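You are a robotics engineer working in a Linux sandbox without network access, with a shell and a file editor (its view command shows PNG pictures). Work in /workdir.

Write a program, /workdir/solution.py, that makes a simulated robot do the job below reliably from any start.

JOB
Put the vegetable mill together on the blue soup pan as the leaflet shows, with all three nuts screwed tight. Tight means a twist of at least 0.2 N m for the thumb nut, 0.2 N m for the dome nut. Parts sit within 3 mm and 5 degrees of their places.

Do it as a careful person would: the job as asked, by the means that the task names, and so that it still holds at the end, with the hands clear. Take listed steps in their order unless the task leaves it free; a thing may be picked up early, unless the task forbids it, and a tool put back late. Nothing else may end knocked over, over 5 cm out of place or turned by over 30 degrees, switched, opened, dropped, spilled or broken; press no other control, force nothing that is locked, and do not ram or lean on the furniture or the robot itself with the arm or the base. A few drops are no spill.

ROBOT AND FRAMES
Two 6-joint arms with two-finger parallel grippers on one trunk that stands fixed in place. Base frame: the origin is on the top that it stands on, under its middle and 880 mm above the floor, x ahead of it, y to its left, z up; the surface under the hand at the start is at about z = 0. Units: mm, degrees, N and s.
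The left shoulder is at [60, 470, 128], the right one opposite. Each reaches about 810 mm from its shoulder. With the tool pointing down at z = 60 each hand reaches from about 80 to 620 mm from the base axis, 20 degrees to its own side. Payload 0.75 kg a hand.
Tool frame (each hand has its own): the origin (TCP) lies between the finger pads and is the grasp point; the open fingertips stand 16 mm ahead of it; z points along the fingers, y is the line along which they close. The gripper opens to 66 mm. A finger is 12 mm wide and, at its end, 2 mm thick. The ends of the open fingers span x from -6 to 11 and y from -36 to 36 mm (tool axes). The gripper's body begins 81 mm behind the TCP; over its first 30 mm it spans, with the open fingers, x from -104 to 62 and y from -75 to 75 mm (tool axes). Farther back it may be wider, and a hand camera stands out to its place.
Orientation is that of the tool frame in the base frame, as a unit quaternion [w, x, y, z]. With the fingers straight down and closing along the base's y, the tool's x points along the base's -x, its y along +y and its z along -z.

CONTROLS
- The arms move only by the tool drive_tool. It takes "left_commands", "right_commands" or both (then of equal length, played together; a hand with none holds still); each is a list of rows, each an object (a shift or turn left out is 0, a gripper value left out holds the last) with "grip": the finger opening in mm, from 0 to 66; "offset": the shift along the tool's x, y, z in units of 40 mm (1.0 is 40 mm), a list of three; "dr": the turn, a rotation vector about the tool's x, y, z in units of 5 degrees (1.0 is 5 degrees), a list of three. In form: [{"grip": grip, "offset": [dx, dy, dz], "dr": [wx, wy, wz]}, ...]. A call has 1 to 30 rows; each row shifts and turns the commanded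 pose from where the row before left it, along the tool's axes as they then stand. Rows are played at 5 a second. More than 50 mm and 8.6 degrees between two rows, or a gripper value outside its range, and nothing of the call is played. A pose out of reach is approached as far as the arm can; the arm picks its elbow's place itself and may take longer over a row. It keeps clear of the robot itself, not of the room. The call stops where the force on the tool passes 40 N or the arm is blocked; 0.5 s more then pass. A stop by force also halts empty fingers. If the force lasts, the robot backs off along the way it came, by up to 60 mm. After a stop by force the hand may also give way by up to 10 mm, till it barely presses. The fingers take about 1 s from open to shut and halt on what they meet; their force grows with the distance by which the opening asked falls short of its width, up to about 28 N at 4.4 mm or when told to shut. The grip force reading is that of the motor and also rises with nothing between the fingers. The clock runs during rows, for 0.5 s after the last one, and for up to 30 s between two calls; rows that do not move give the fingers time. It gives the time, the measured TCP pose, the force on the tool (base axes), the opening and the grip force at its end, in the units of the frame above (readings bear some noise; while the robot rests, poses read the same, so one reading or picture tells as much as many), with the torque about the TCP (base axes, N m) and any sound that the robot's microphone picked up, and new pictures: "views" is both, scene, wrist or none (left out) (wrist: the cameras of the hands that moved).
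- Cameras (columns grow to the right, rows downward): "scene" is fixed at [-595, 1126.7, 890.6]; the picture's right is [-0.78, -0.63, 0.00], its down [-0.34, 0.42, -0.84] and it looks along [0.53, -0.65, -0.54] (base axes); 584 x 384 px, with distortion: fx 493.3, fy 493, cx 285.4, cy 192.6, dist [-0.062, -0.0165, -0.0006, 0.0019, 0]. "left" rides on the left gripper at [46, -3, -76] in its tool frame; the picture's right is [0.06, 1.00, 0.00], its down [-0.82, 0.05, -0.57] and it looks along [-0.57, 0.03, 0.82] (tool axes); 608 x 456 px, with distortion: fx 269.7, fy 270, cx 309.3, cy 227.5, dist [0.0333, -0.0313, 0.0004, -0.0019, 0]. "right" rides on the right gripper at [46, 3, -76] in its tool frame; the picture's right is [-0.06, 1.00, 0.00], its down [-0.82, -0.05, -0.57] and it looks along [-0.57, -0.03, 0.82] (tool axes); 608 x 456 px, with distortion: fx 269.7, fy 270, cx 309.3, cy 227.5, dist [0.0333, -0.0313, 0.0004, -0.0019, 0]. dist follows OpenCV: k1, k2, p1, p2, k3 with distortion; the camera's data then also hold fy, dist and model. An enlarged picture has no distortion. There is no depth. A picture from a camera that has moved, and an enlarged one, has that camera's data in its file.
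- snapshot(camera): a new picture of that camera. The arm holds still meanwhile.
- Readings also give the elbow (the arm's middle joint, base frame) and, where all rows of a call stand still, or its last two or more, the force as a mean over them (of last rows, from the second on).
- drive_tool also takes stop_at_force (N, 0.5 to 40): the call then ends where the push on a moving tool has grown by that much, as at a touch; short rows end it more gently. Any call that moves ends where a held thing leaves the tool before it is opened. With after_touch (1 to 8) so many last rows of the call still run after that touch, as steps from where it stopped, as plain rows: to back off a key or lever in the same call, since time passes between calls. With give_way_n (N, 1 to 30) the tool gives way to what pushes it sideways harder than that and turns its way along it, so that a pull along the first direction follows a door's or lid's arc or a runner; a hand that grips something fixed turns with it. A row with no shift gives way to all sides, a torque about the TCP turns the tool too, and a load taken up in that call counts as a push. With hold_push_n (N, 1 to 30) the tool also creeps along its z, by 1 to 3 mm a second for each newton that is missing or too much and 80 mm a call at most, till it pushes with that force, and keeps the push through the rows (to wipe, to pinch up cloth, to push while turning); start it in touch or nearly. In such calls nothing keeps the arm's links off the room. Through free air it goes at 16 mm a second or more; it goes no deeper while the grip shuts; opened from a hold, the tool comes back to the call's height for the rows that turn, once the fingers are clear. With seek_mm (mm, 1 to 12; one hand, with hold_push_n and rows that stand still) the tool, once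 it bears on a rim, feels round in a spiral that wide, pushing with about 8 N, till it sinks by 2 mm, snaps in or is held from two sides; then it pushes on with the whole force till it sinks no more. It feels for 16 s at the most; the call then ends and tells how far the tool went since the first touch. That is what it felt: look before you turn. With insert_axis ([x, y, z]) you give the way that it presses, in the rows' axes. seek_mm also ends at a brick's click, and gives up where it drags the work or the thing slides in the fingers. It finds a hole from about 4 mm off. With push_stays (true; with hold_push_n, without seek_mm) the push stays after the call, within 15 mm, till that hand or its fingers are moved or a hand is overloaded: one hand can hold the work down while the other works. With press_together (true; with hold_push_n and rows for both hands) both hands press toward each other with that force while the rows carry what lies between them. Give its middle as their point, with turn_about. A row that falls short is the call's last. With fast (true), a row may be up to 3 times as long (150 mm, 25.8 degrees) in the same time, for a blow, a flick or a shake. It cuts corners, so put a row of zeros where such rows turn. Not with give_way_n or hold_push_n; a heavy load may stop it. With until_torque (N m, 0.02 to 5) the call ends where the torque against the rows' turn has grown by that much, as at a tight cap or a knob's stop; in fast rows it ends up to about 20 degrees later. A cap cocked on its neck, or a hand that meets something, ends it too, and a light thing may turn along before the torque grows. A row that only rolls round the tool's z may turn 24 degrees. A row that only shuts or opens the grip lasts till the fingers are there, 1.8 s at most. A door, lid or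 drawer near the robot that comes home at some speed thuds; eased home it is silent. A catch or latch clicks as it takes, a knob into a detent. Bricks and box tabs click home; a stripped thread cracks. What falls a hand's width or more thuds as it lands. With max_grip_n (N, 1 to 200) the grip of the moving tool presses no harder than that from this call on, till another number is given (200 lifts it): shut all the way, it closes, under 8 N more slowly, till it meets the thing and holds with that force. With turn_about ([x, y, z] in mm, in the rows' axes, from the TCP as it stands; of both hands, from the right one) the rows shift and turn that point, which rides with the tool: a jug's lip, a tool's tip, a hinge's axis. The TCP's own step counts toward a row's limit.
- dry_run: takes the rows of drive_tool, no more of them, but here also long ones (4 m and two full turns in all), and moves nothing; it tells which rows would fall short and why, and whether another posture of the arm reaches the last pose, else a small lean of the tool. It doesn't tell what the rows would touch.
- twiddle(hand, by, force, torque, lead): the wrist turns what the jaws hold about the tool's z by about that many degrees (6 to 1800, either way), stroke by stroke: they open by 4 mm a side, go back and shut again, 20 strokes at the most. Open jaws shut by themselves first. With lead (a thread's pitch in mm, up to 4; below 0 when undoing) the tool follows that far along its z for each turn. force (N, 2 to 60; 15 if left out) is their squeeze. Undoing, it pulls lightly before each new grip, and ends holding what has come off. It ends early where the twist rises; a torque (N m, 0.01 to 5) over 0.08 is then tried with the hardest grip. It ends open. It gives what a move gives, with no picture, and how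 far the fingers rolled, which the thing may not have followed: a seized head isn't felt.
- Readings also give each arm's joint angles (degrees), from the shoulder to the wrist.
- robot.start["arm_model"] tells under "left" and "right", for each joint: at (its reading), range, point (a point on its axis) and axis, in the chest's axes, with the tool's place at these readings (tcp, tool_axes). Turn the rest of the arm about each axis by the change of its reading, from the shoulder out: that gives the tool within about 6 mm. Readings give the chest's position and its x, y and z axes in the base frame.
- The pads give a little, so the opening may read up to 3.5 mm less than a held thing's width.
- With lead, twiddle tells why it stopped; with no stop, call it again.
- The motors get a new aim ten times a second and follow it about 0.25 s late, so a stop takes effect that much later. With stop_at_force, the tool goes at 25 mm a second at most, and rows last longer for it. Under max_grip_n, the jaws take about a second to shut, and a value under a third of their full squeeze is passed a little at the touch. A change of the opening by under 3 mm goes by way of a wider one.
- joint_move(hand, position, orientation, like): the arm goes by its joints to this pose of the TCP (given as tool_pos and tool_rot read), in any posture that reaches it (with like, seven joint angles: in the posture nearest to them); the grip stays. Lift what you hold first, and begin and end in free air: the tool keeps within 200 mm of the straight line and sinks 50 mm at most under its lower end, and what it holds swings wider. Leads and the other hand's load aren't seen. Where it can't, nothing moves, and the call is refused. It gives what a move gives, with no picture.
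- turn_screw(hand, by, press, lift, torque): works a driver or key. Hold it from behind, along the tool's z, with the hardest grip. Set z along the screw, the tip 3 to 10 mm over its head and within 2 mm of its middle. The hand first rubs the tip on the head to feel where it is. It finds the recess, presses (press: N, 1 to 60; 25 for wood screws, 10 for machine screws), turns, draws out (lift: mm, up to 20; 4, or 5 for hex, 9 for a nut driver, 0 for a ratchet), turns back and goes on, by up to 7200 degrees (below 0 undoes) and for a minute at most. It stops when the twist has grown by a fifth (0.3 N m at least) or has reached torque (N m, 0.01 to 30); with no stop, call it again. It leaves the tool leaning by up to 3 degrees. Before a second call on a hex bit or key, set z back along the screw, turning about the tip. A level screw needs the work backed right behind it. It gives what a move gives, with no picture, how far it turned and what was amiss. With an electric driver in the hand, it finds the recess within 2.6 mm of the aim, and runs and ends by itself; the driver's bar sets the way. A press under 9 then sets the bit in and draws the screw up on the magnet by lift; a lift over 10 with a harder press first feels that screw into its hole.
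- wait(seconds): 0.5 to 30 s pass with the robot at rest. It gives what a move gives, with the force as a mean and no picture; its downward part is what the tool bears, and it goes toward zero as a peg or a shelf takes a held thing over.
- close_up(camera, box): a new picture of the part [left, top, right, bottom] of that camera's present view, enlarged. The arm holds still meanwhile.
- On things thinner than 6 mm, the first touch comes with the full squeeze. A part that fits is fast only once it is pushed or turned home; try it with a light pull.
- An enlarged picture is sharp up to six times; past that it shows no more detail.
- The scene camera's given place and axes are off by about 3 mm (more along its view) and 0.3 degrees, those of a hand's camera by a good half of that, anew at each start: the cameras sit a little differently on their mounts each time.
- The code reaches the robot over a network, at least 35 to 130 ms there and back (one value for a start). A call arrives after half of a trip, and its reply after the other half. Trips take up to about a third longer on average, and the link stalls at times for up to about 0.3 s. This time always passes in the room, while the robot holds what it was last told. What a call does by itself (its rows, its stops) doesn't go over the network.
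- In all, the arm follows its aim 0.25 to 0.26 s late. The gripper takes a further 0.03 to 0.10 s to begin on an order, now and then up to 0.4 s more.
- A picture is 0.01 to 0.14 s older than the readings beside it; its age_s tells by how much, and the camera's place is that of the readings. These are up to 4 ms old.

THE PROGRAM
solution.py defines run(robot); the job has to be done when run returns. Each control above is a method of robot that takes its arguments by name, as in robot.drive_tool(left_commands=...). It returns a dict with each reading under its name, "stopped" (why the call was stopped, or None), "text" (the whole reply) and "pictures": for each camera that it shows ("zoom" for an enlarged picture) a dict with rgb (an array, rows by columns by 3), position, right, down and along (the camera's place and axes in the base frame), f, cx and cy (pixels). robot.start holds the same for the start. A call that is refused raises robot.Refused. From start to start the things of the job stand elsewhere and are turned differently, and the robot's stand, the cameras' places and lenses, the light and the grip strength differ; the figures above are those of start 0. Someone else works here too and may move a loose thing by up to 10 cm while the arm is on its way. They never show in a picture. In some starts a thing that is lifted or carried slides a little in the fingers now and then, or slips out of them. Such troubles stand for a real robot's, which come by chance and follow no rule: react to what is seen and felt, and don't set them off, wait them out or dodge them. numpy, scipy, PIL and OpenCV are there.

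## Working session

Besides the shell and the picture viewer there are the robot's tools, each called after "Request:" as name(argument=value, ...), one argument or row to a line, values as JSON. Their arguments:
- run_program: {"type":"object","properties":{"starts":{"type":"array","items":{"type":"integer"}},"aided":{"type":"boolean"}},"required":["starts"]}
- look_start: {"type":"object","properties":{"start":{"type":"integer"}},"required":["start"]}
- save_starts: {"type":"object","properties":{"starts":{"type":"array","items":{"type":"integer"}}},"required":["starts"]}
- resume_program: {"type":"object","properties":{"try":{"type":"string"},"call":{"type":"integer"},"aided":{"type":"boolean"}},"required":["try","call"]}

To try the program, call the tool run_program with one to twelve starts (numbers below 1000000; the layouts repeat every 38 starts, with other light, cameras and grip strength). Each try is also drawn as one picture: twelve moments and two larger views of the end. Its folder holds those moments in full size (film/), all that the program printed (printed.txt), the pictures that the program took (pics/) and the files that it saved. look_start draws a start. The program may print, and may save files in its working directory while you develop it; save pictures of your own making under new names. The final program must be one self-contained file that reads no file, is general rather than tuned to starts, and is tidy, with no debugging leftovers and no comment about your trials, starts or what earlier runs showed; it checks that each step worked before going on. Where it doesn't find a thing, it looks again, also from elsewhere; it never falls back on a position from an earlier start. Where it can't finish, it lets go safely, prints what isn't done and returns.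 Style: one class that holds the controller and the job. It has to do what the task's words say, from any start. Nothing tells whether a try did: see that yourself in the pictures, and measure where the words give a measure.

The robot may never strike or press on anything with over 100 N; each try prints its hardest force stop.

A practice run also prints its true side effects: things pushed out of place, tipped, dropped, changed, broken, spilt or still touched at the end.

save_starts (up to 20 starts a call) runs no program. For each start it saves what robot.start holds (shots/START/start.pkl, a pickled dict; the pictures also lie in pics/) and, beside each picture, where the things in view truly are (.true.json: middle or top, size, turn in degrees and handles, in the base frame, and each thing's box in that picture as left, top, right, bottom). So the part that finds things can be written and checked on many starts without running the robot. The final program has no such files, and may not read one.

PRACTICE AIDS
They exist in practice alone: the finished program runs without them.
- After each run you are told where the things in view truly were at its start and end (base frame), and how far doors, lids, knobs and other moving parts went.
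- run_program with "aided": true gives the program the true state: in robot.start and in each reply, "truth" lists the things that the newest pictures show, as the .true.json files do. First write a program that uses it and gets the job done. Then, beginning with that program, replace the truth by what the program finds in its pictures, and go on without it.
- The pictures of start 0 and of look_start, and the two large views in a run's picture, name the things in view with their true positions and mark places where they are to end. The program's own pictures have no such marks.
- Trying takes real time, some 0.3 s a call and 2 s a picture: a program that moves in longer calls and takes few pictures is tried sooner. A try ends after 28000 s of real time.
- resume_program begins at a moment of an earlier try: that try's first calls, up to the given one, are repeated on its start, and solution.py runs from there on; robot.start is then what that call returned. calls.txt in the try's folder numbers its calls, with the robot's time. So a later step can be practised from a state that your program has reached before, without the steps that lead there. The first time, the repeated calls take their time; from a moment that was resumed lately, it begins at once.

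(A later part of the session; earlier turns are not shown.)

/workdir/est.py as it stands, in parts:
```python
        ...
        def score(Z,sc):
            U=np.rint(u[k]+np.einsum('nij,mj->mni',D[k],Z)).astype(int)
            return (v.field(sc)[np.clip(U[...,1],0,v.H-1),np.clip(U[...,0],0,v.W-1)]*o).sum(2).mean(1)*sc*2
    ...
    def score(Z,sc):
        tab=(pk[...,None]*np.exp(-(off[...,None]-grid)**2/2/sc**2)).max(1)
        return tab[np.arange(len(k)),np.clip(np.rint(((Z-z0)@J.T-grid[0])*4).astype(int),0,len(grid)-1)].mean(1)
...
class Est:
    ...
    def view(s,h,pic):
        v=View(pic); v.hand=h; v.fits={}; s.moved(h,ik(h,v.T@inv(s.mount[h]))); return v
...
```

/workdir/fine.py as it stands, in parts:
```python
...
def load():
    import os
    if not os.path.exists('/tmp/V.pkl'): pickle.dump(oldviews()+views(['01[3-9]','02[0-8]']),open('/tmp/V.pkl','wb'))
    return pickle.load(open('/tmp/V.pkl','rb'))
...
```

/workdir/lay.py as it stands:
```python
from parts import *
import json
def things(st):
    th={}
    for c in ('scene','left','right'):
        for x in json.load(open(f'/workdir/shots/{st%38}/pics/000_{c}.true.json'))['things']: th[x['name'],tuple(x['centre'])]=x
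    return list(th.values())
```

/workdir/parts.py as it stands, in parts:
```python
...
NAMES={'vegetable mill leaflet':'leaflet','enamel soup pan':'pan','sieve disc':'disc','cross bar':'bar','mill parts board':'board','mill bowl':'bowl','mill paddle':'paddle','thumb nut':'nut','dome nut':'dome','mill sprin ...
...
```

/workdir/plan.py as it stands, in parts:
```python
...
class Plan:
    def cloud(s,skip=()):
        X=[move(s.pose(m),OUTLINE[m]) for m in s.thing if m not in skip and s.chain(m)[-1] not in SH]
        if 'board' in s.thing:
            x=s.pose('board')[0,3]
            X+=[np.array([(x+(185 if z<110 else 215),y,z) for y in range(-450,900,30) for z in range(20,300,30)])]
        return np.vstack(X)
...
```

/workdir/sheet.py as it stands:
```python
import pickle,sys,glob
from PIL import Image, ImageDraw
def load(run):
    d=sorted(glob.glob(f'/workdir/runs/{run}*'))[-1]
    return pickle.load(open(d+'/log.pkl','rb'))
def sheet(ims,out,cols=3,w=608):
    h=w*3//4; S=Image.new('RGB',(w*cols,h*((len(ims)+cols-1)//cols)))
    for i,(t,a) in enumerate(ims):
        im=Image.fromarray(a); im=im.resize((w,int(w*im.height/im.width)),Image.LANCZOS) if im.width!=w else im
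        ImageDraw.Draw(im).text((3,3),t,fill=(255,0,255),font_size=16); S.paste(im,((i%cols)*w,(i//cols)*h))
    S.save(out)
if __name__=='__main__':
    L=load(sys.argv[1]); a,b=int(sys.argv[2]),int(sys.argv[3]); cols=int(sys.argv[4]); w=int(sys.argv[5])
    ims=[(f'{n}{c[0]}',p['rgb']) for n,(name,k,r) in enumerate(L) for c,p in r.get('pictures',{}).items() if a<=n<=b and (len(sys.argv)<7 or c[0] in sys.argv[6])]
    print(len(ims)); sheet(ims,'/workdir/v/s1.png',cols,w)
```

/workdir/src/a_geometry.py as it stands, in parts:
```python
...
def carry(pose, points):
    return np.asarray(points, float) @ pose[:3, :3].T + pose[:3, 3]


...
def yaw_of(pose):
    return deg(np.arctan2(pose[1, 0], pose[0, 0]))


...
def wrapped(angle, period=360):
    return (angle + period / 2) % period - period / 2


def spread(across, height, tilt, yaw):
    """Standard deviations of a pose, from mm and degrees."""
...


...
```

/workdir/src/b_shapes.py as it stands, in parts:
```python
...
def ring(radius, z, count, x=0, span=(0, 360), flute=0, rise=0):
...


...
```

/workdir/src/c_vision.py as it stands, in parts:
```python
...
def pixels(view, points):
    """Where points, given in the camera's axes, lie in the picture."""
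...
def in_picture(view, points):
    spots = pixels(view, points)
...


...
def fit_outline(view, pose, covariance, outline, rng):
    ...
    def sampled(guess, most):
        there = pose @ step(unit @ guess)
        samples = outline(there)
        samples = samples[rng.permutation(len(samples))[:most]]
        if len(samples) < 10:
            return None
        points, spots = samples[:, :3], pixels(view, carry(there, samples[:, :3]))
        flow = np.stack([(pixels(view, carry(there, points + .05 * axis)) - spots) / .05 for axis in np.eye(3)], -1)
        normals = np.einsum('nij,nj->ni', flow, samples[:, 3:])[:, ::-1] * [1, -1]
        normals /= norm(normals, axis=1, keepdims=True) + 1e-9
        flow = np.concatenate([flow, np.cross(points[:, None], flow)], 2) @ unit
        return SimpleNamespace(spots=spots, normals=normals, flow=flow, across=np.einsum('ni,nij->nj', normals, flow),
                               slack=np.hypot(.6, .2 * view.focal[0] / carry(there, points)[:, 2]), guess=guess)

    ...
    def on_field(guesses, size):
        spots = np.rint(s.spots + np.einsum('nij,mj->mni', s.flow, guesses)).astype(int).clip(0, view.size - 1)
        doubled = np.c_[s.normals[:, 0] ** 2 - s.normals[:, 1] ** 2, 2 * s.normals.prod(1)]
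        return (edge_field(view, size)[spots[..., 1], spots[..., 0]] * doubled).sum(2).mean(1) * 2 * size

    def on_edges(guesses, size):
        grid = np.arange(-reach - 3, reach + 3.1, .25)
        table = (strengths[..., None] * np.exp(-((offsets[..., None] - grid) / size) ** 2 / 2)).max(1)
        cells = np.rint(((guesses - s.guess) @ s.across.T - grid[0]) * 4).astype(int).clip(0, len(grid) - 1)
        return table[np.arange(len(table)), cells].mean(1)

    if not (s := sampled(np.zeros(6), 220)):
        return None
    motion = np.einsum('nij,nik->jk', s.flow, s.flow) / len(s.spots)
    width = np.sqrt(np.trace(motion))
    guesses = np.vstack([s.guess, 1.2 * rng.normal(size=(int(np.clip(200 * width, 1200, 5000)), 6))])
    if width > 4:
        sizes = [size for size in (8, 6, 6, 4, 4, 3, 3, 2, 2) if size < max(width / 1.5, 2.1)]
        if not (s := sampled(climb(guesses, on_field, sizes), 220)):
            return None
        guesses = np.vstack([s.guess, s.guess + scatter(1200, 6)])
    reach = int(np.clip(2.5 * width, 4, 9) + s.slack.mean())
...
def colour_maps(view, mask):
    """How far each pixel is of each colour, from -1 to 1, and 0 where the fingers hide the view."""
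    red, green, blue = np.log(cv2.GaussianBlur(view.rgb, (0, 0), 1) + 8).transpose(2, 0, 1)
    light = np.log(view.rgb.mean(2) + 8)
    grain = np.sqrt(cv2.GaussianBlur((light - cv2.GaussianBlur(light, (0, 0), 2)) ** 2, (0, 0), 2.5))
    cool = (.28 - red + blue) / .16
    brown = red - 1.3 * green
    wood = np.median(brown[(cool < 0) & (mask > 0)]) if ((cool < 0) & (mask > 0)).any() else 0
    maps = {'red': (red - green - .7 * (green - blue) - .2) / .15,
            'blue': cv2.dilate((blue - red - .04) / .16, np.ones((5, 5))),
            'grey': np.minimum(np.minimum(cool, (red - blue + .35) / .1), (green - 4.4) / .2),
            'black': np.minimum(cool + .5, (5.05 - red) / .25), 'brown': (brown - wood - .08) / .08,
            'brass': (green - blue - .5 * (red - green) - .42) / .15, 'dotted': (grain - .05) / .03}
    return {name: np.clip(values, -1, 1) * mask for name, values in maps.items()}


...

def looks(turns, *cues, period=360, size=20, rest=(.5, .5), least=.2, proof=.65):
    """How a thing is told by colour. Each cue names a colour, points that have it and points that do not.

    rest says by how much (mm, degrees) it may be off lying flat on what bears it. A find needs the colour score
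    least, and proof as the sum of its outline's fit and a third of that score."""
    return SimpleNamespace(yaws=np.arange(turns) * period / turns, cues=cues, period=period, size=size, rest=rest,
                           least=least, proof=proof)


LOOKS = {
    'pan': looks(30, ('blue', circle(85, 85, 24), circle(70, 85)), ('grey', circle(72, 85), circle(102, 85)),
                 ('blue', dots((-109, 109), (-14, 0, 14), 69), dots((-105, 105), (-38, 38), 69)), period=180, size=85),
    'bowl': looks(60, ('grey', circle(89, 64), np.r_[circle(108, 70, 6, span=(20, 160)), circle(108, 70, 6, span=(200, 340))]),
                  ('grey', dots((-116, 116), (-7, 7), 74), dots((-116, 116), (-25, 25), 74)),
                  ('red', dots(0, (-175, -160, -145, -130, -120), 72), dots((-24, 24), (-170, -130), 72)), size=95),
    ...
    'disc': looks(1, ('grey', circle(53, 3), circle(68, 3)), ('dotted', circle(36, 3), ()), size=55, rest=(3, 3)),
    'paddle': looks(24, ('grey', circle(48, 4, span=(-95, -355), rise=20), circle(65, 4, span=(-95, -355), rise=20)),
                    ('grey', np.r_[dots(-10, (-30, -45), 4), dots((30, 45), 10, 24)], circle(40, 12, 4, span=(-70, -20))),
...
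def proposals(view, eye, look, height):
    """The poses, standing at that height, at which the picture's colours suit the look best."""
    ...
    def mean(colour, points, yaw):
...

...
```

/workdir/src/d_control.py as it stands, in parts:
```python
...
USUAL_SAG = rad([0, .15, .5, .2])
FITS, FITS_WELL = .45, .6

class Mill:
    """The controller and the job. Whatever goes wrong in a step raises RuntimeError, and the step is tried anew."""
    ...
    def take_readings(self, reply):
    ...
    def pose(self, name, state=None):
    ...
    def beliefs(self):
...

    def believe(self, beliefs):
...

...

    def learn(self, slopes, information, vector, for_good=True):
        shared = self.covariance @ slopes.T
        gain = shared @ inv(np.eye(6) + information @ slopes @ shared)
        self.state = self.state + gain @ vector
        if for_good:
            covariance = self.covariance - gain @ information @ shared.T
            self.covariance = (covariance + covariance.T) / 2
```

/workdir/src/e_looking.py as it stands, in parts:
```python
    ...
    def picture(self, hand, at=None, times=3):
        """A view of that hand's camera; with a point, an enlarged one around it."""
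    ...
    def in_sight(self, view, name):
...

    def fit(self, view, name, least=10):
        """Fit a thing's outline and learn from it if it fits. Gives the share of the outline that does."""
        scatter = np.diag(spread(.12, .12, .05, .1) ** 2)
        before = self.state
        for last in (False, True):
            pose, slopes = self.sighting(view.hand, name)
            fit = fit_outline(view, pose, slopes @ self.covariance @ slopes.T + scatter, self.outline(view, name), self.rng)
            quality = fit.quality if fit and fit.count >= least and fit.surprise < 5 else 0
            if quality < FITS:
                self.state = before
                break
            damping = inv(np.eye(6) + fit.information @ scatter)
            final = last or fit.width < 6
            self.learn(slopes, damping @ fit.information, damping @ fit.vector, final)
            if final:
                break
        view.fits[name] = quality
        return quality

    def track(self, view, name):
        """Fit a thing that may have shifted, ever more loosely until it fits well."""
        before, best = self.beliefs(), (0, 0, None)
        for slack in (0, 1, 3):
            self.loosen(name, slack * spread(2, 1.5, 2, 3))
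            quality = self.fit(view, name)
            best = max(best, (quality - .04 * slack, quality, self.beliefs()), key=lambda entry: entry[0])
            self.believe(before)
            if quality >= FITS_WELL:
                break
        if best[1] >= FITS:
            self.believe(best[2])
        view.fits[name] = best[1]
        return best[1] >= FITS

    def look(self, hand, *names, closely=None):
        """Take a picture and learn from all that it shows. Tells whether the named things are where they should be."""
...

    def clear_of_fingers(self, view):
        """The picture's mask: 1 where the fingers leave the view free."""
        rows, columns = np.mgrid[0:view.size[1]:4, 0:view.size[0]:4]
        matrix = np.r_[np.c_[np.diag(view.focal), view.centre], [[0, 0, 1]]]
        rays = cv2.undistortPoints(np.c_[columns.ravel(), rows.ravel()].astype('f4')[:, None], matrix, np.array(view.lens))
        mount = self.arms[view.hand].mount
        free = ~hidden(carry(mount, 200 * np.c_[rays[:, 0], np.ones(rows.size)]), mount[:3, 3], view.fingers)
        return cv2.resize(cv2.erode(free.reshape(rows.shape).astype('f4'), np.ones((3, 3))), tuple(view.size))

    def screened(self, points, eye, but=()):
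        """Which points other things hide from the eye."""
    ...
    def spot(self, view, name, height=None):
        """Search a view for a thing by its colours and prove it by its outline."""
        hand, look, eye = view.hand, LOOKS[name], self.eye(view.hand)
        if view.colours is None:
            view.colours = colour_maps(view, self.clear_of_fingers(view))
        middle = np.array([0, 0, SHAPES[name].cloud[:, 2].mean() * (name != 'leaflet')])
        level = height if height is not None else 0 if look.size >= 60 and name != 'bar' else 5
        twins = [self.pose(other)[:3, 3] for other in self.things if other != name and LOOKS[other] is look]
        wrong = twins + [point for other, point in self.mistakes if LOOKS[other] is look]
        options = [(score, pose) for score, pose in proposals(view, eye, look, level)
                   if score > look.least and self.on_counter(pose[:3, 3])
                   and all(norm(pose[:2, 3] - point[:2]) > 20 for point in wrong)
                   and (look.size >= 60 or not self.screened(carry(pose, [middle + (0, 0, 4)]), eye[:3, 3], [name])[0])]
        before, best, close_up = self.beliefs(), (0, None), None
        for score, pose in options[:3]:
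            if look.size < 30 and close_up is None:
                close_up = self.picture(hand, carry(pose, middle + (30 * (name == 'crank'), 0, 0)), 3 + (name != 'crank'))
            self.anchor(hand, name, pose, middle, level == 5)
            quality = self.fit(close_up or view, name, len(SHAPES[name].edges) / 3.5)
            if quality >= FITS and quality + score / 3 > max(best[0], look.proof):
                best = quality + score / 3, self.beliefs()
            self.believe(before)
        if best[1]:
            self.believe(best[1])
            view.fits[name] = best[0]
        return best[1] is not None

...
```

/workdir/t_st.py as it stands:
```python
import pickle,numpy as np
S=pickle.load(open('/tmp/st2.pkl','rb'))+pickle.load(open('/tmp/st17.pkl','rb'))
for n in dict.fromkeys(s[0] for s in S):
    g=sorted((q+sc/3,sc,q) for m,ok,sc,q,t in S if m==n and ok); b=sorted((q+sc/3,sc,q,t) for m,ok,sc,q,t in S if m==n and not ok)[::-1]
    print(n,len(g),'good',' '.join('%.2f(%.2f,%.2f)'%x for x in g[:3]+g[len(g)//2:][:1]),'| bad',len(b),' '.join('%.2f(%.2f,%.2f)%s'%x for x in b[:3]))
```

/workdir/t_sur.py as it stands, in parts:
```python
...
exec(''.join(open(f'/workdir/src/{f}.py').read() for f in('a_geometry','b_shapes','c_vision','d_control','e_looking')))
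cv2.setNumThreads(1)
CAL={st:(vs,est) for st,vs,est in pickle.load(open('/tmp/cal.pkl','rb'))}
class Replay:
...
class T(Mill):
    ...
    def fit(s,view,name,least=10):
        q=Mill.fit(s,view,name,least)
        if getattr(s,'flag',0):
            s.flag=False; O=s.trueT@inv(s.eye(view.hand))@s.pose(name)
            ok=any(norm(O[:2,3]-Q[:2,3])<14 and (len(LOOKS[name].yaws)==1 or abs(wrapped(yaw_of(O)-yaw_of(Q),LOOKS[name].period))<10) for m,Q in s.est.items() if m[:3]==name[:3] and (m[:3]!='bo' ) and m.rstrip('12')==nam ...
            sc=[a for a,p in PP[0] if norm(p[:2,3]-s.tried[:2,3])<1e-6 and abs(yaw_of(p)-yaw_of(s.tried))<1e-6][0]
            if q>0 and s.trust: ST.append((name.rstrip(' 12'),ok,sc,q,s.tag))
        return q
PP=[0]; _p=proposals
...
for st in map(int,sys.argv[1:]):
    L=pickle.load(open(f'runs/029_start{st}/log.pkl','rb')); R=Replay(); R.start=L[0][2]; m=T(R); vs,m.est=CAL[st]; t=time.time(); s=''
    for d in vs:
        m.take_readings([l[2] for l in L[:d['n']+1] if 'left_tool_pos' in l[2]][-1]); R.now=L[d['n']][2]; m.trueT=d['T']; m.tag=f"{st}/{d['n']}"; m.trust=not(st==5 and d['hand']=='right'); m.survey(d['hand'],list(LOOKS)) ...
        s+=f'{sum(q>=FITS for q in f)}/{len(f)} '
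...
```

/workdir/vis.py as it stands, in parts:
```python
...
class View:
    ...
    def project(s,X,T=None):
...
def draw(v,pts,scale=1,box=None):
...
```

```bash
cd /workdir && python3 - <<'E'
import re
def sub(f,a,b):
    s=open(f).read(); assert a in s,(f,a); open(f,'w').write(s.replace(a,b))
c,d,e='src/c_vision.py','src/d_control.py','src/e_looking.py'
sub(c,"spots = np.rint(s.spots + np.einsum('nij,mj->mni', s.flow, guesses)).astype(int).clip(0, view.size - 1)","spots = np.rint(s.spots + (guesses @ s.across.T)[..., None] * s.normals).astype(int).clip(0, view.size - 1)")
sub(c,"spots=spots, normals=normals, flow=flow, across=","spots=spots, normals=normals, across=")
sub(c,"motion = np.einsum('nij,nik->jk', s.flow, s.flow) / len(s.spots)","motion = 2 * s.across.T @ s.across / len(s.spots)")
sub(c,", least=.2, proof=.65):","):")
sub(c,'''points that do not.

    rest says by how much (mm, degrees) it may be off lying flat on what bears it. A find needs the colour score
    least, and proof as the sum of its outline's fit and a third of that score."""
    return SimpleNamespace(yaws=np.arange(turns) * period / turns, cues=cues, period=period, size=size, rest=rest,
                           least=least, proof=proof)''','''points that do not.
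    rest says by how much (mm, degrees) it may be off lying flat on what bears it."""
    return SimpleNamespace(yaws=np.arange(turns) * period / turns, cues=cues, period=period, size=size, rest=rest)''')
sub(c,"return {name: np.clip(values, -1, 1) * mask for name, values in maps.items()}","return {'any': mask, **{name: np.clip(values, -1, 1) * mask for name, values in maps.items()}}")
sub(c,"'paddle': looks(24,","'paddle': looks(36,")
sub(d,"""vector, for_good=True):""","vector):")
sub(d,"""        if for_good:
            covariance = self.covariance - gain @ information @ shared.T
            self.covariance = (covariance + covariance.T) / 2""","""        covariance = self.covariance - gain @ information @ shared.T
        self.covariance = (covariance + covariance.T) / 2""")
sub(e,"""        before = self.state
        for last""","""        before = self.beliefs()
        for last""")
sub(e,"self.state = before\n","self.believe(before)\n")
sub(e,"""            damping = inv(np.eye(6) + fit.information @ scatter)
            final = last or fit.width < 6
            self.learn(slopes, damping @ fit.information, damping @ fit.vector, final)""","""            final = last or fit.width < 6
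            share = inv(np.eye(6) + fit.information @ scatter) * (1 if final else .02)
            self.learn(slopes, share @ fit.information, share @ fit.vector)""")
sub(e,"""            if quality >= FITS and quality + score / 3 > max(best[0], look.proof):
                best = quality + score / 3, self.beliefs()""","""            agreement = self.agreement(view, name)
            if quality >= FITS and agreement >= AGREES and quality + agreement / 3 > best[0]:
                best = quality + agreement / 3, self.beliefs()""")
sub(e,"""        if view.colours is None:
            view.colours = colour_maps(view, self.clear_of_fingers(view))
""","")
sub(e,"if score > look.least and self.on_counter","if self.on_counter")
sub(e,"proposals(view, eye, look, level)","proposals(self.in_colour(view), eye, look, level)")
sub(e,'''    def clear_of_fingers(self, view):
        """The picture's mask: 1 where the fingers leave the view free."""
''','''    def in_colour(self, view):
        if view.colours is None:
            view.colours = colour_maps(view, self.clear_of_fingers(view))
        return view

    def agreement(self, view, name):
        """How well the colours suit a thing where it is thought to be: its worst cue, from -1 to 1."""
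        eye, colours, cues = self.eye(view.hand), self.in_colour(view).colours, []
        for colour, *sets in LOOKS[name].cues:
            means = []
            for sign, points in ((sign, carry(self.pose(name), each)) for sign, each in zip(BOTH, sets) if len(each)):
                shown = in_picture(view, carry(inv(eye), points)) & ~self.screened(points, eye[:3, 3], [name, 'board'])
                columns, rows = np.rint(pixels(view, carry(inv(eye), points[shown]))).astype(int).T
                weight = colours['any'][rows, columns].sum()
                means.append(sign * colours[colour][rows, columns].sum() / max(weight, .6 * len(points)))
            cues.append(np.mean(means))
        return min(cues)

    def clear_of_fingers(self, view):
        """The picture's mask: 1 where the fingers leave the view free."""
''')
sub(d,"FITS, FITS_WELL = .45, .6","FITS, FITS_WELL, AGREES = .45, .6, .45")
sub('t_sur.py',"sc=[a for a,p in PP[0] if norm(p[:2,3]-s.tried[:2,3])<1e-6 and abs(yaw_of(p)-yaw_of(s.tried))<1e-6][0]","sc=s.agreement(s.arms[view.hand].view,name)")
sub('t_sur.py',"cv2.setNumThreads(1)","cv2.setNumThreads(1)\n")
sub('t_sur.py',"        q=Mill.fit(s,view,name,least)\n","        if view is not s.arms[view.hand].view: view=s.arms[view.hand].view\n        q=Mill.fit(s,view,name,least)\n")
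sub('t_st.py',"q+sc/3","sc")
sub('t_st.py',"'%.2f(%.2f,%.2f)'%x","'(%.2f,%.2f)'%x[1:]"); sub('t_st.py',"'%.2f(%.2f,%.2f)%s'%x","'(%.2f,%.2f)%s'%x[1:]")
E
(python3 t_sur.py 2 5 6 12 14 & python3 t_sur.py 17 19 20 25 28; wait) 2>&1 | tail -20; python3 t_st.py
```

```text
2 15s 5/12 3/7 1/5 8/10 7/9 6/8 9/9 11/11 10/11 3/3  missing ['board'] off {'bar': (3, 1), 'paddle': (4, 2), 'nut 1': (4, 0), 'spring': (13, 0), 'bowl': (6, 1), 'pan': (3, 1), 'dome': (3, 0), 'leaflet': (6, 0)}
17 20s 5/12 2/9 0/9 3/9 1/8 5/10 7/9 9/11 5/6 7/10  missing ['board', 'leaflet'] off {'bar': (3, 0), 'dome': (4, 0), 'nut 1': (4, 0), 'spring': (18, 0), 'nut 2': (3, 0)}
5 20s 5/12 2/8 1/7 6/10 4/9 7/9 7/10 10/11 9/10 4/5  missing ['board'] off {'pan': (3, 1), 'disc': (3, 0), 'nut 1': (7, 0), 'spring': (9, 0), 'nut 2': (6, 0), 'bowl': (6, 1), 'crank': (6, 1), 'dome': (5, 0), 'bar': (6, 1), 'paddle': (5, 2), 'leaflet': (12, 1)}
19 22s 7/12 3/9 0/6 6/9 5/9 3/9 4/8 8/10 10/12 1/3  missing ['bowl', 'spring'] off {'pan': (5, 0), 'disc': (4, 0), 'paddle': (23, 1), 'dome': (4, 0), 'nut 2': (9, 0), 'bar': (3, 0), 'crank': (3, 0), 'leaflet': (6, 0)}
20 15s 6/12 4/9 1/6 6/10 8/11 7/7 7/9 9/10 10/11 2/3  missing ['board'] off {'disc': (5, 0), 'paddle': (6, 0), 'crank': (5, 0), 'bowl': (4, 0), 'dome': (16, 0), 'nut 1': (4, 0), 'nut 2': (4, 0), 'pan': (5, 0), 'leaflet': (12, 1), 'bar': (5, 0), 'spring': (11, 0)}
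6 24s 5/12 4/9 0/6 6/12 6/11 4/7 6/9 7/11 9/12 1/3  missing ['bowl', 'board', 'leaflet'] off {'pan': (6, 0), 'disc': (5, 0), 'paddle': (5, 0), 'crank': (5, 1), 'nut 1': (5, 0), 'nut 2': (6, 0), 'dome': (6, 0), 'spring': (6, 0), 'bar': (10, 0)}
12 19s 8/12 1/7 1/7 5/11 6/10 8/10 8/10 11/12 6/7 7/8  missing ['leaflet'] off {'pan': (4, 0), 'bowl': (5, 0), 'disc': (4, 0), 'crank': (6, 0), 'dome': (6, 0), 'bar': (6, 0), 'nut 1': (4, 0), 'nut 2': (5, 0), 'paddle': (4, 0), 'spring': (4, 0)}
25 22s 6/12 3/8 1/4 8/10 6/8 4/7 5/8 3/9 5/11 0/1  missing [] off {'pan': (1, 64), 'nut 1': (31, 0), 'spring': (30, 0), 'nut 2': (30, 0), 'crank': (16, 5), 'leaflet': (40, 6), 'bar': (24, 5)}
14 20s 4/12 2/7 1/6 4/9 5/9 7/9 8/10 6/10 9/10 7/7  missing ['board'] off {'pan': (5, 0), 'dome': (4, 0), 'nut 1': (3, 0), 'nut 2': (4, 0), 'bowl': (6, 0), 'bar': (4, 0), 'crank': (5, 0), 'disc': (7, 0), 'paddle': (4, 10), 'spring': (5, 0), 'leaflet': (11, 0)}
28 22s 4/10 1/7 1/7 6/11 4/8 6/8 3/10 8/12 5/8 4/6  missing ['board', 'leaflet'] off {'pan': (13, 40), 'bowl': (11, 1), 'nut 1': (13, 0), 'nut 2': (13, 0), 'bar': (13, 0), 'disc': (7, 0), 'dome': (12, 0), 'crank': (10, 0), 'paddle': (13, 0), 'spring': (13, 0)}
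pan 19 good (0.11,0.65) (0.14,0.74) (0.21,0.67) (0.49,0.80) | bad 19 (0.50,0.56)25/6 (0.48,0.63)28/15 (0.21,0.65)12/15
bowl 14 good (0.11,0.63) (0.16,0.85) (0.29,0.64) (0.67,0.83) | bad 94 (0.42,0.15)12/6 (0.42,0.32)28/21 (0.42,0.27)6/4
board 36 good (-0.09,0.35) (-0.06,0.72) (0.02,0.70) (0.35,0.80) | bad 99 (0.40,0.27)17/23 (0.39,0.16)6/12 (0.37,0.17)14/4
leaflet 9 good (0.00,0.92) (0.13,0.82) (0.34,0.72) (0.50,0.93) | bad 158 (0.69,0.20)14/4 (0.68,0.25)20/4 (0.67,0.25)12/15
bar 25 good (-0.42,0.60) (0.00,0.56) (0.00,0.73) (0.65,0.73) | bad 99 (0.59,0.66)28/10 (0.56,0.31)6/12 (0.52,0.44)28/17
disc 15 good (0.52,0.86) (0.62,0.47) (0.69,0.43) (0.99,0.29) | bad 30 (0.58,0.38)28/21 (0.56,0.45)14/19 (0.44,0.18)14/19
paddle 11 good (-0.30,0.27) (0.23,0.27) (0.42,0.81) (0.60,0.72) | bad 101 (0.75,0.68)19/4 (0.58,0.72)14/15 (0.57,0.29)17/12
crank 12 good (0.00,0.15) (0.62,0.78) (0.72,0.70) (0.92,0.72) | bad 103 (1.00,0.40)17/10 (0.99,0.39)19/10 (0.92,0.37)20/4
dome 18 good (0.52,0.60) (0.55,0.16) (0.56,0.77) (0.98,0.40) | bad 44 (1.00,0.40)6/17 (0.98,0.41)2/10 (0.92,0.43)19/17
nut 44 good (0.25,0.80) (0.26,0.33) (0.37,0.79) (0.99,0.81) | bad 143 (0.96,0.77)14/4 (0.82,0.34)17/6 (0.82,0.34)17/6
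spring 12 good (0.53,0.47) (0.64,0.66) (0.75,0.44) (0.87,0.56) | bad 128 (0.90,0.57)25/4 (0.59,0.21)17/6 (0.55,0.34)19/4
```

```bash
cd /workdir && cat > t_one.py <<'E'
exec(open('t_sur.py').read().split('ST=[]')[0])
ST=[]; mode=sys.argv[1]; names=sys.argv[2:]
class T(Mill):
    def fit(s,view,name,least=10):
        view=s.arms[view.hand].view; q=Mill.fit(s,view,name,least)
        if q<FITS: return q
        O=s.trueT@inv(s.eye(view.hand))@s.pose(name); c=np.array([0,0,SHAPES[name].cloud[:,2].mean()*(name!='leaflet')]); e=s.trueT[:3,3]
        a=carry(O,c)-e; err=[]
        for m,Q in s.est.items():
            if m.rstrip('12')==name.rstrip(' 12'):
                b=carry(Q,c)-e; err.append((norm(a/norm(a)*norm(b)-b),abs(wrapped(yaw_of(O)-yaw_of(Q),LOOKS[name].period))*(len(LOOKS[name].yaws)>1)))
        d,y=min(err); ST.append((name,d<(6 if name!='leaflet' else 15) and y<6,s.agreement(view,name),q,s.in_sight(view,name)/len(SHAPES[name].edges),s.tag,d,y)); return q
for st,(vs,est) in CAL.items():
    L=pickle.load(open(f'runs/029_start{st}/log.pkl','rb')); R=Replay(); R.start=L[0][2]
    for d in vs:
        if st==5 and d['hand']=='right': continue
        m=T(R); m.est=est; h=d['hand']; m.take_readings([l[2] for l in L[:d['n']+1] if 'left_tool_pos' in l[2]][-1]); R.now=L[d['n']][2]; m.trueT=d['T']; m.tag=f"{st}/{d['n']}"; v=m.picture(h)
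        if mode=='cal':
            mt=m.arms[h].mount; eye=m.eye; m.covariance*=.003; D=d['T']@inv(m.eye(h)); m.eye=lambda hand,state=None: D@eye(hand,state); tl=m.tool
            pz=m.pose; m.pose=lambda name,state=None: D@pz(name,state) if name in SHOULDER else pz(name,state)
            m.eye=lambda hand,state=None: D@Mill.eye(m,hand,state)
        b=m.beliefs()
        for n in names:
            m.believe(b)
            if mode=='cal':
                for k,Q in est.items():
                    k=k.replace('nut','nut ')
                    if k[:3]!=n[:3] or (k!=n and k[:3]!='nut'): m.put(k,None,Q,spread(1,1,.3,.5))
            m.spot(v,n)
for n in names:
    G=[s for s in ST if s[0]==n and s[1]]; B=sorted([s for s in ST if s[0]==n and not s[1]],key=lambda s:-s[2]-s[3])
    best={}
    for s in G: best[s[5].split('/')[0]]=max(best.get(s[5].split('/')[0],(-9,)),(s[2]+s[3],*s[2:5]))
    print(n,len(G),'best per start(ag,q,vis):',' '.join('%s:%.0f,%.0f,%.0f'%(k,*[100*x for x in v[1:]]) for k,v in sorted(best.items(),key=lambda x:x[1])[:6]),f'[{len(best)}]','\n   bad',len(B),' '.join('%s:%.0f,%.0f,%.0f(%.0fmm %.0fdeg)'%(s[5],100*s[2],100*s[3],100*s[4],s[6],s[7]) for s in B[:4]))
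E
(python3 t_one.py cal pan bowl board leaflet bar disc paddle crank dome 'nut 1' spring > /tmp/a.txt 2>&1 & python3 t_one.py raw pan bowl board leaflet bar disc paddle > /tmp/b.txt 2>&1; wait); tail -22 /tmp/a.txt; echo; tail -14 /tmp/b.txt
```

```text
pan 37 best per start(ag,q,vis): 20:48,70,95 6:60,66,108 17:61,70,92 25:62,73,128 2:52,86,80 12:66,72,86 [10] 
   bad 37 28/12:56,60,78(0mm 57deg) 2/12:35,71,119(1mm 88deg) 25/6:50,55,100(0mm 65deg) 28/15:42,63,66(0mm 35deg)
bowl 20 best per start(ag,q,vis): 19:11,63,78 6:29,64,75 20:73,68,76 25:67,80,72 5:67,84,73 17:72,80,72 [10] 
   bad 13 17/6:21,79,69(1mm 180deg) 19/8:20,62,77(0mm 180deg) 6/8:16,63,75(0mm 180deg) 25/6:2,70,72(0mm 78deg)
board 41 best per start(ag,q,vis): 28:20,83,49 14:38,69,59 20:45,66,60 19:67,52,66 2:43,83,63 5:45,88,57 [10] 
   bad 19 2/19:6,62,60(18mm 90deg) 25/17:5,58,53(18mm 90deg) 20/17:-6,68,57(18mm 90deg) 25/21:10,53,66(19mm 90deg)
leaflet 13 best per start(ag,q,vis): 25:59,91,29 19:60,94,36 20:78,79,64 14:74,87,57 2:75,91,29 [5] 
   bad 18 14/17:39,48,40(36mm 5deg) 28/15:31,51,39(65mm 1deg) 2/23:25,56,39(201mm 99deg) 25/10:3,75,29(306mm 100deg)
bar 33 best per start(ag,q,vis): 5:61,77,65 19:82,81,56 25:77,86,81 14:90,81,81 2:91,81,81 12:99,80,81 [9] 
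   bad 43 6/21:61,53,44(8mm 0deg) 17/17:30,79,35(359mm 75deg) 28/4:42,68,43(28mm 1deg) 25/4:43,65,57(12mm 0deg)
disc 54 best per start(ag,q,vis): 14:98,76,100 5:100,81,108 28:99,82,98 6:100,82,108 2:100,85,108 20:99,88,97 [10] 
   bad 13 14/19:95,73,108(8mm 0deg) 14/17:88,80,91(6mm 0deg) 28/19:87,79,99(7mm 0deg) 17/8:11,64,108(1173mm 0deg)
paddle 30 best per start(ag,q,vis): 5:42,82,90 2:50,81,113 14:68,68,118 25:69,72,119 20:80,68,108 28:70,79,116 [9] 
   bad 16 19/10:80,72,116(11mm 1deg) 19/4:75,68,119(9mm 1deg) 19/15:58,79,118(17mm 1deg) 2/21:62,74,50(1mm 13deg)
crank 32 best per start(ag,q,vis): 12:81,69,78 20:92,71,45 19:93,72,90 2:86,79,82 6:96,69,75 17:96,71,89 [9] 
   bad 23 20/19:83,57,56(45mm 179deg) 17/17:82,54,50(46mm 180deg) 25/19:86,48,81(46mm 180deg) 25/23:62,68,48(330mm 92deg)
dome 42 best per start(ag,q,vis): 5:96,61,82 14:96,69,90 2:96,72,91 6:100,68,84 17:100,70,60 20:100,70,86 [10] 
   bad 0 
nut 1 79 best per start(ag,q,vis): 20:100,69,80 19:100,72,81 6:100,76,80 17:98,78,81 14:100,80,82 12:100,82,80 [10] 
   bad 21 14/10:68,52,71(259mm 0deg) 25/21:51,56,67(164mm 0deg) 19/8:56,47,37(499mm 0deg) 20/15:44,56,37(221mm 0deg)
spring 25 best per start(ag,q,vis): 5:71,65,75 6:84,53,131 17:89,52,131 12:84,70,131 25:97,58,131 20:99,59,131 [9] 
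   bad 7 12/17:87,47,131(11mm 0deg) 25/12:47,70,56(237mm 0deg) 2/4:53,47,131(9mm 0deg) 14/15:45,51,31(182mm 0deg)

pan 35 best per start(ag,q,vis): 20:49,67,95 6:60,67,108 17:62,70,92 25:60,73,128 12:52,82,90 2:52,86,80 [10] 
   bad 39 28/12:56,60,78(0mm 57deg) 25/6:50,56,100(1mm 64deg) 28/15:43,62,64(0mm 39deg) 2/21:34,62,79(0mm 20deg)
bowl 22 best per start(ag,q,vis): 19:11,62,78 6:29,64,75 20:73,68,76 25:68,81,72 5:67,83,73 12:71,81,75 [10] 
   bad 12 17/6:21,79,69(1mm 180deg) 19/8:20,63,77(0mm 180deg) 14/6:0,72,67(0mm 180deg) 28/6:7,64,63(1mm 148deg)
board 32 best per start(ag,q,vis): 28:40,62,64 14:33,71,53 20:29,75,43 25:32,74,65 12:38,82,60 6:45,77,66 [10] 
   bad 28 2/17:37,64,64(17mm 90deg) 2/21:49,48,43(29mm 90deg) 28/15:22,66,41(60mm 0deg) 2/21:28,59,43(7mm 0deg)
leaflet 10 best per start(ag,q,vis): 6:13,84,46 25:45,84,72 19:56,94,34 20:71,85,66 14:74,88,57 2:83,90,29 [6] 
   bad 25 2/17:60,72,55(16mm 0deg) 14/15:33,79,34(23mm 1deg) 25/19:38,60,35(57mm 15deg) 14/17:32,65,43(57mm 13deg)
bar 30 best per start(ag,q,vis): 25:78,86,81 19:83,82,57 17:98,73,80 14:90,81,81 2:91,81,81 12:99,81,81 [8] 
   bad 49 25/6:42,89,36(824mm 81deg) 17/15:42,89,43(81mm 78deg) 20/17:71,58,46(11mm 6deg) 17/17:35,86,36(352mm 74deg)
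disc 54 best per start(ag,q,vis): 14:94,80,108 5:100,81,108 6:100,82,108 28:100,83,108 2:100,85,108 25:97,90,108 [10] 
   bad 20 28/19:88,80,108(7mm 0deg) 14/17:86,79,91(6mm 0deg) 14/21:79,66,108(8mm 0deg) 17/8:19,66,108(1172mm 0deg)
paddle 31 best per start(ag,q,vis): 5:42,82,90 2:50,81,113 14:67,69,118 25:69,71,119 20:80,68,108 28:70,79,116 [9] 
   bad 15 14/23:69,76,65(2mm 26deg) 19/4:75,67,119(9mm 1deg) 12/19:68,68,88(1mm 12deg) 19/15:50,72,116(18mm 19deg)
```

```bash
cd /workdir && for r in 014 018 022 027; do echo $r; grep " sink " runs/${r}_start0/out.txt | tail -7 | tr -s ' ' | cut -c1-90 | sed 's/sink//' | awk '{printf "%s; ",$0}'; echo; done; python3 - <<'E'
from lay import *
th=things(0); b=[x for x in th if 'board' in x['name']][0]['centre']
for x in th:
    if x['name'] not in NAMES and x['foot_top_z'][1]>0 and abs(x['centre'][0])<900: print(x['name'],[round(x['centre'][i]-b[i]) for i in(0,1)],x['size'],x['foot_top_z'],x.get('yaw'),end='; ')
from fine import *
ims=[]
for st,vs,est in pickle.load(open('/tmp/cal.pkl','rb')):
    for d in vs:
        if (st,d['n']) in((12,21),(12,19),(12,10)):
            v=View(d['pic']); v.T=d['T']; A=np.array([(-.36*max(0,z-30),0,z) for z in range(0,400,20)])
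            ims.append((str(d['n']),draw(v,[(v.project(A),(0,255,0)),(v.project(ring(48,0,20)[:,:3]),(255,0,255))]+[(v.project(ring(100,0,30)[:,:3]+[60,s*470,0]),(255,0,255)) for s in(1,-1)])))
sheet.sheet(ims,'v/s1.png',3,500)
E
```

```text
014
40  -2 [-0.6 -0.1 3. -0.5 -0.3 0. ] [-1.1 -1.8 4.8]; 41  -5 [-0.4 -0.3 5.2 -0.5 -0.4 -0.3] [-1.7 -1. 6.2]; 42  -8 [-0.2 -0.3 8.1 -0.5 -0.7 -0.3] [-3.8 -1.2 14.3]; 72  4 [ 0.7 -0.6 -1. 0.1 0. -0. ] [0.2 0.3 3.4]; 73  1 [ 0.8 -0.5 -0.6 0.1 0.1 -0.1] [-0.2 -0.7 12.1]; 74  -2 [ 0.9 -0.5 2.3 -0. 0.2 0. ] [-0.7 0.6 17.8]; 75  -5 [ 1. -0.6 5.1 -0.1 -0.1 0. ] [-1.4 1.5 18. ]; 
018
243  12 [ 0.5 -0.7 1.6 -0.3 -0.1 -0.1] [ 0.4 -0.9 3.3]; 244  9 [ 0.1 -0.3 1.7 -0.3 -0.1 -0.1] [ 1. -1.4 3.1]; 245  6 [ 0.5 -0.8 1.7 -0.3 -0.1 -0.1] [ 0.5 -1.6 3.2]; 246  3 [ 0.5 -0.8 2. -0.4 -0. -0.1] [-0.6 0.1 5.1]; 247  0 [ 0.5 -0.8 2.9 -0.4 -0. -0.1] [ 0.1 -1.2 4.3]; 248  -3 [ 0.4 -0.8 2.5 -0.5 -0.1 -0. ] [ 2.1 -1.4 11.9]; 249  -6 [ 0.5 -0.8 5.3 -0.5 -0.1 -0. ] [ 2.7 -1.9 17.1]; 
022
343  3 [ 0.4 -0.5 2.5 0.1 -0.1 -0.2] [ 5.9 -2.6 3.2]; 344  0 [ 0.1 -0.7 2.1 0.1 -0.2 -0.2] [ 5.3 -2.2 3.3]; 345  -3 [-0.7 -0.3 1.7 0. -0.1 -0.1] [ 6.4 -3.3 3.1]; 346  -6 [-0.3 -0.5 1.8 -0. -0.3 -0.1] [ 7. -2. 4.2]; 
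027
549  0 [-1.2 -0.8 2.2 -0.2 -0.4 0.1] [ 2.8 -1.2 3.4]; 550  -2 [-1.1 -0.9 2.6 -0.2 -0.6 0.1] [ 2.3 -2.4 8.1]; 574  3 [-1.3 -0.2 0.6 -0.2 -0.1 -0.4] [ 0.2 -1.4 4.4]; 575  0 [-1.4 -0.1 -0.1 -0.2 0. -0.4] [ 1.1 -1.8 3.7]; 576  -3 [-0.4 -0.7 0.6 -0.2 -0.1 -0.3] [0.1 0.2 3.9]; 577  -6 [-0.2 -1.2 3.4 -0.4 -0.2 -0.4] [ 3.4 -2.8 13.5]; 578  -8 [ 0.3 -1.8 5.7 -0.4 -0.3 -0.3] [ 3. -2. 18.3]; Traceback (most recent call last):
  File "<stdin>", line 4, in <module>
KeyError: 'foot_top_z'
```

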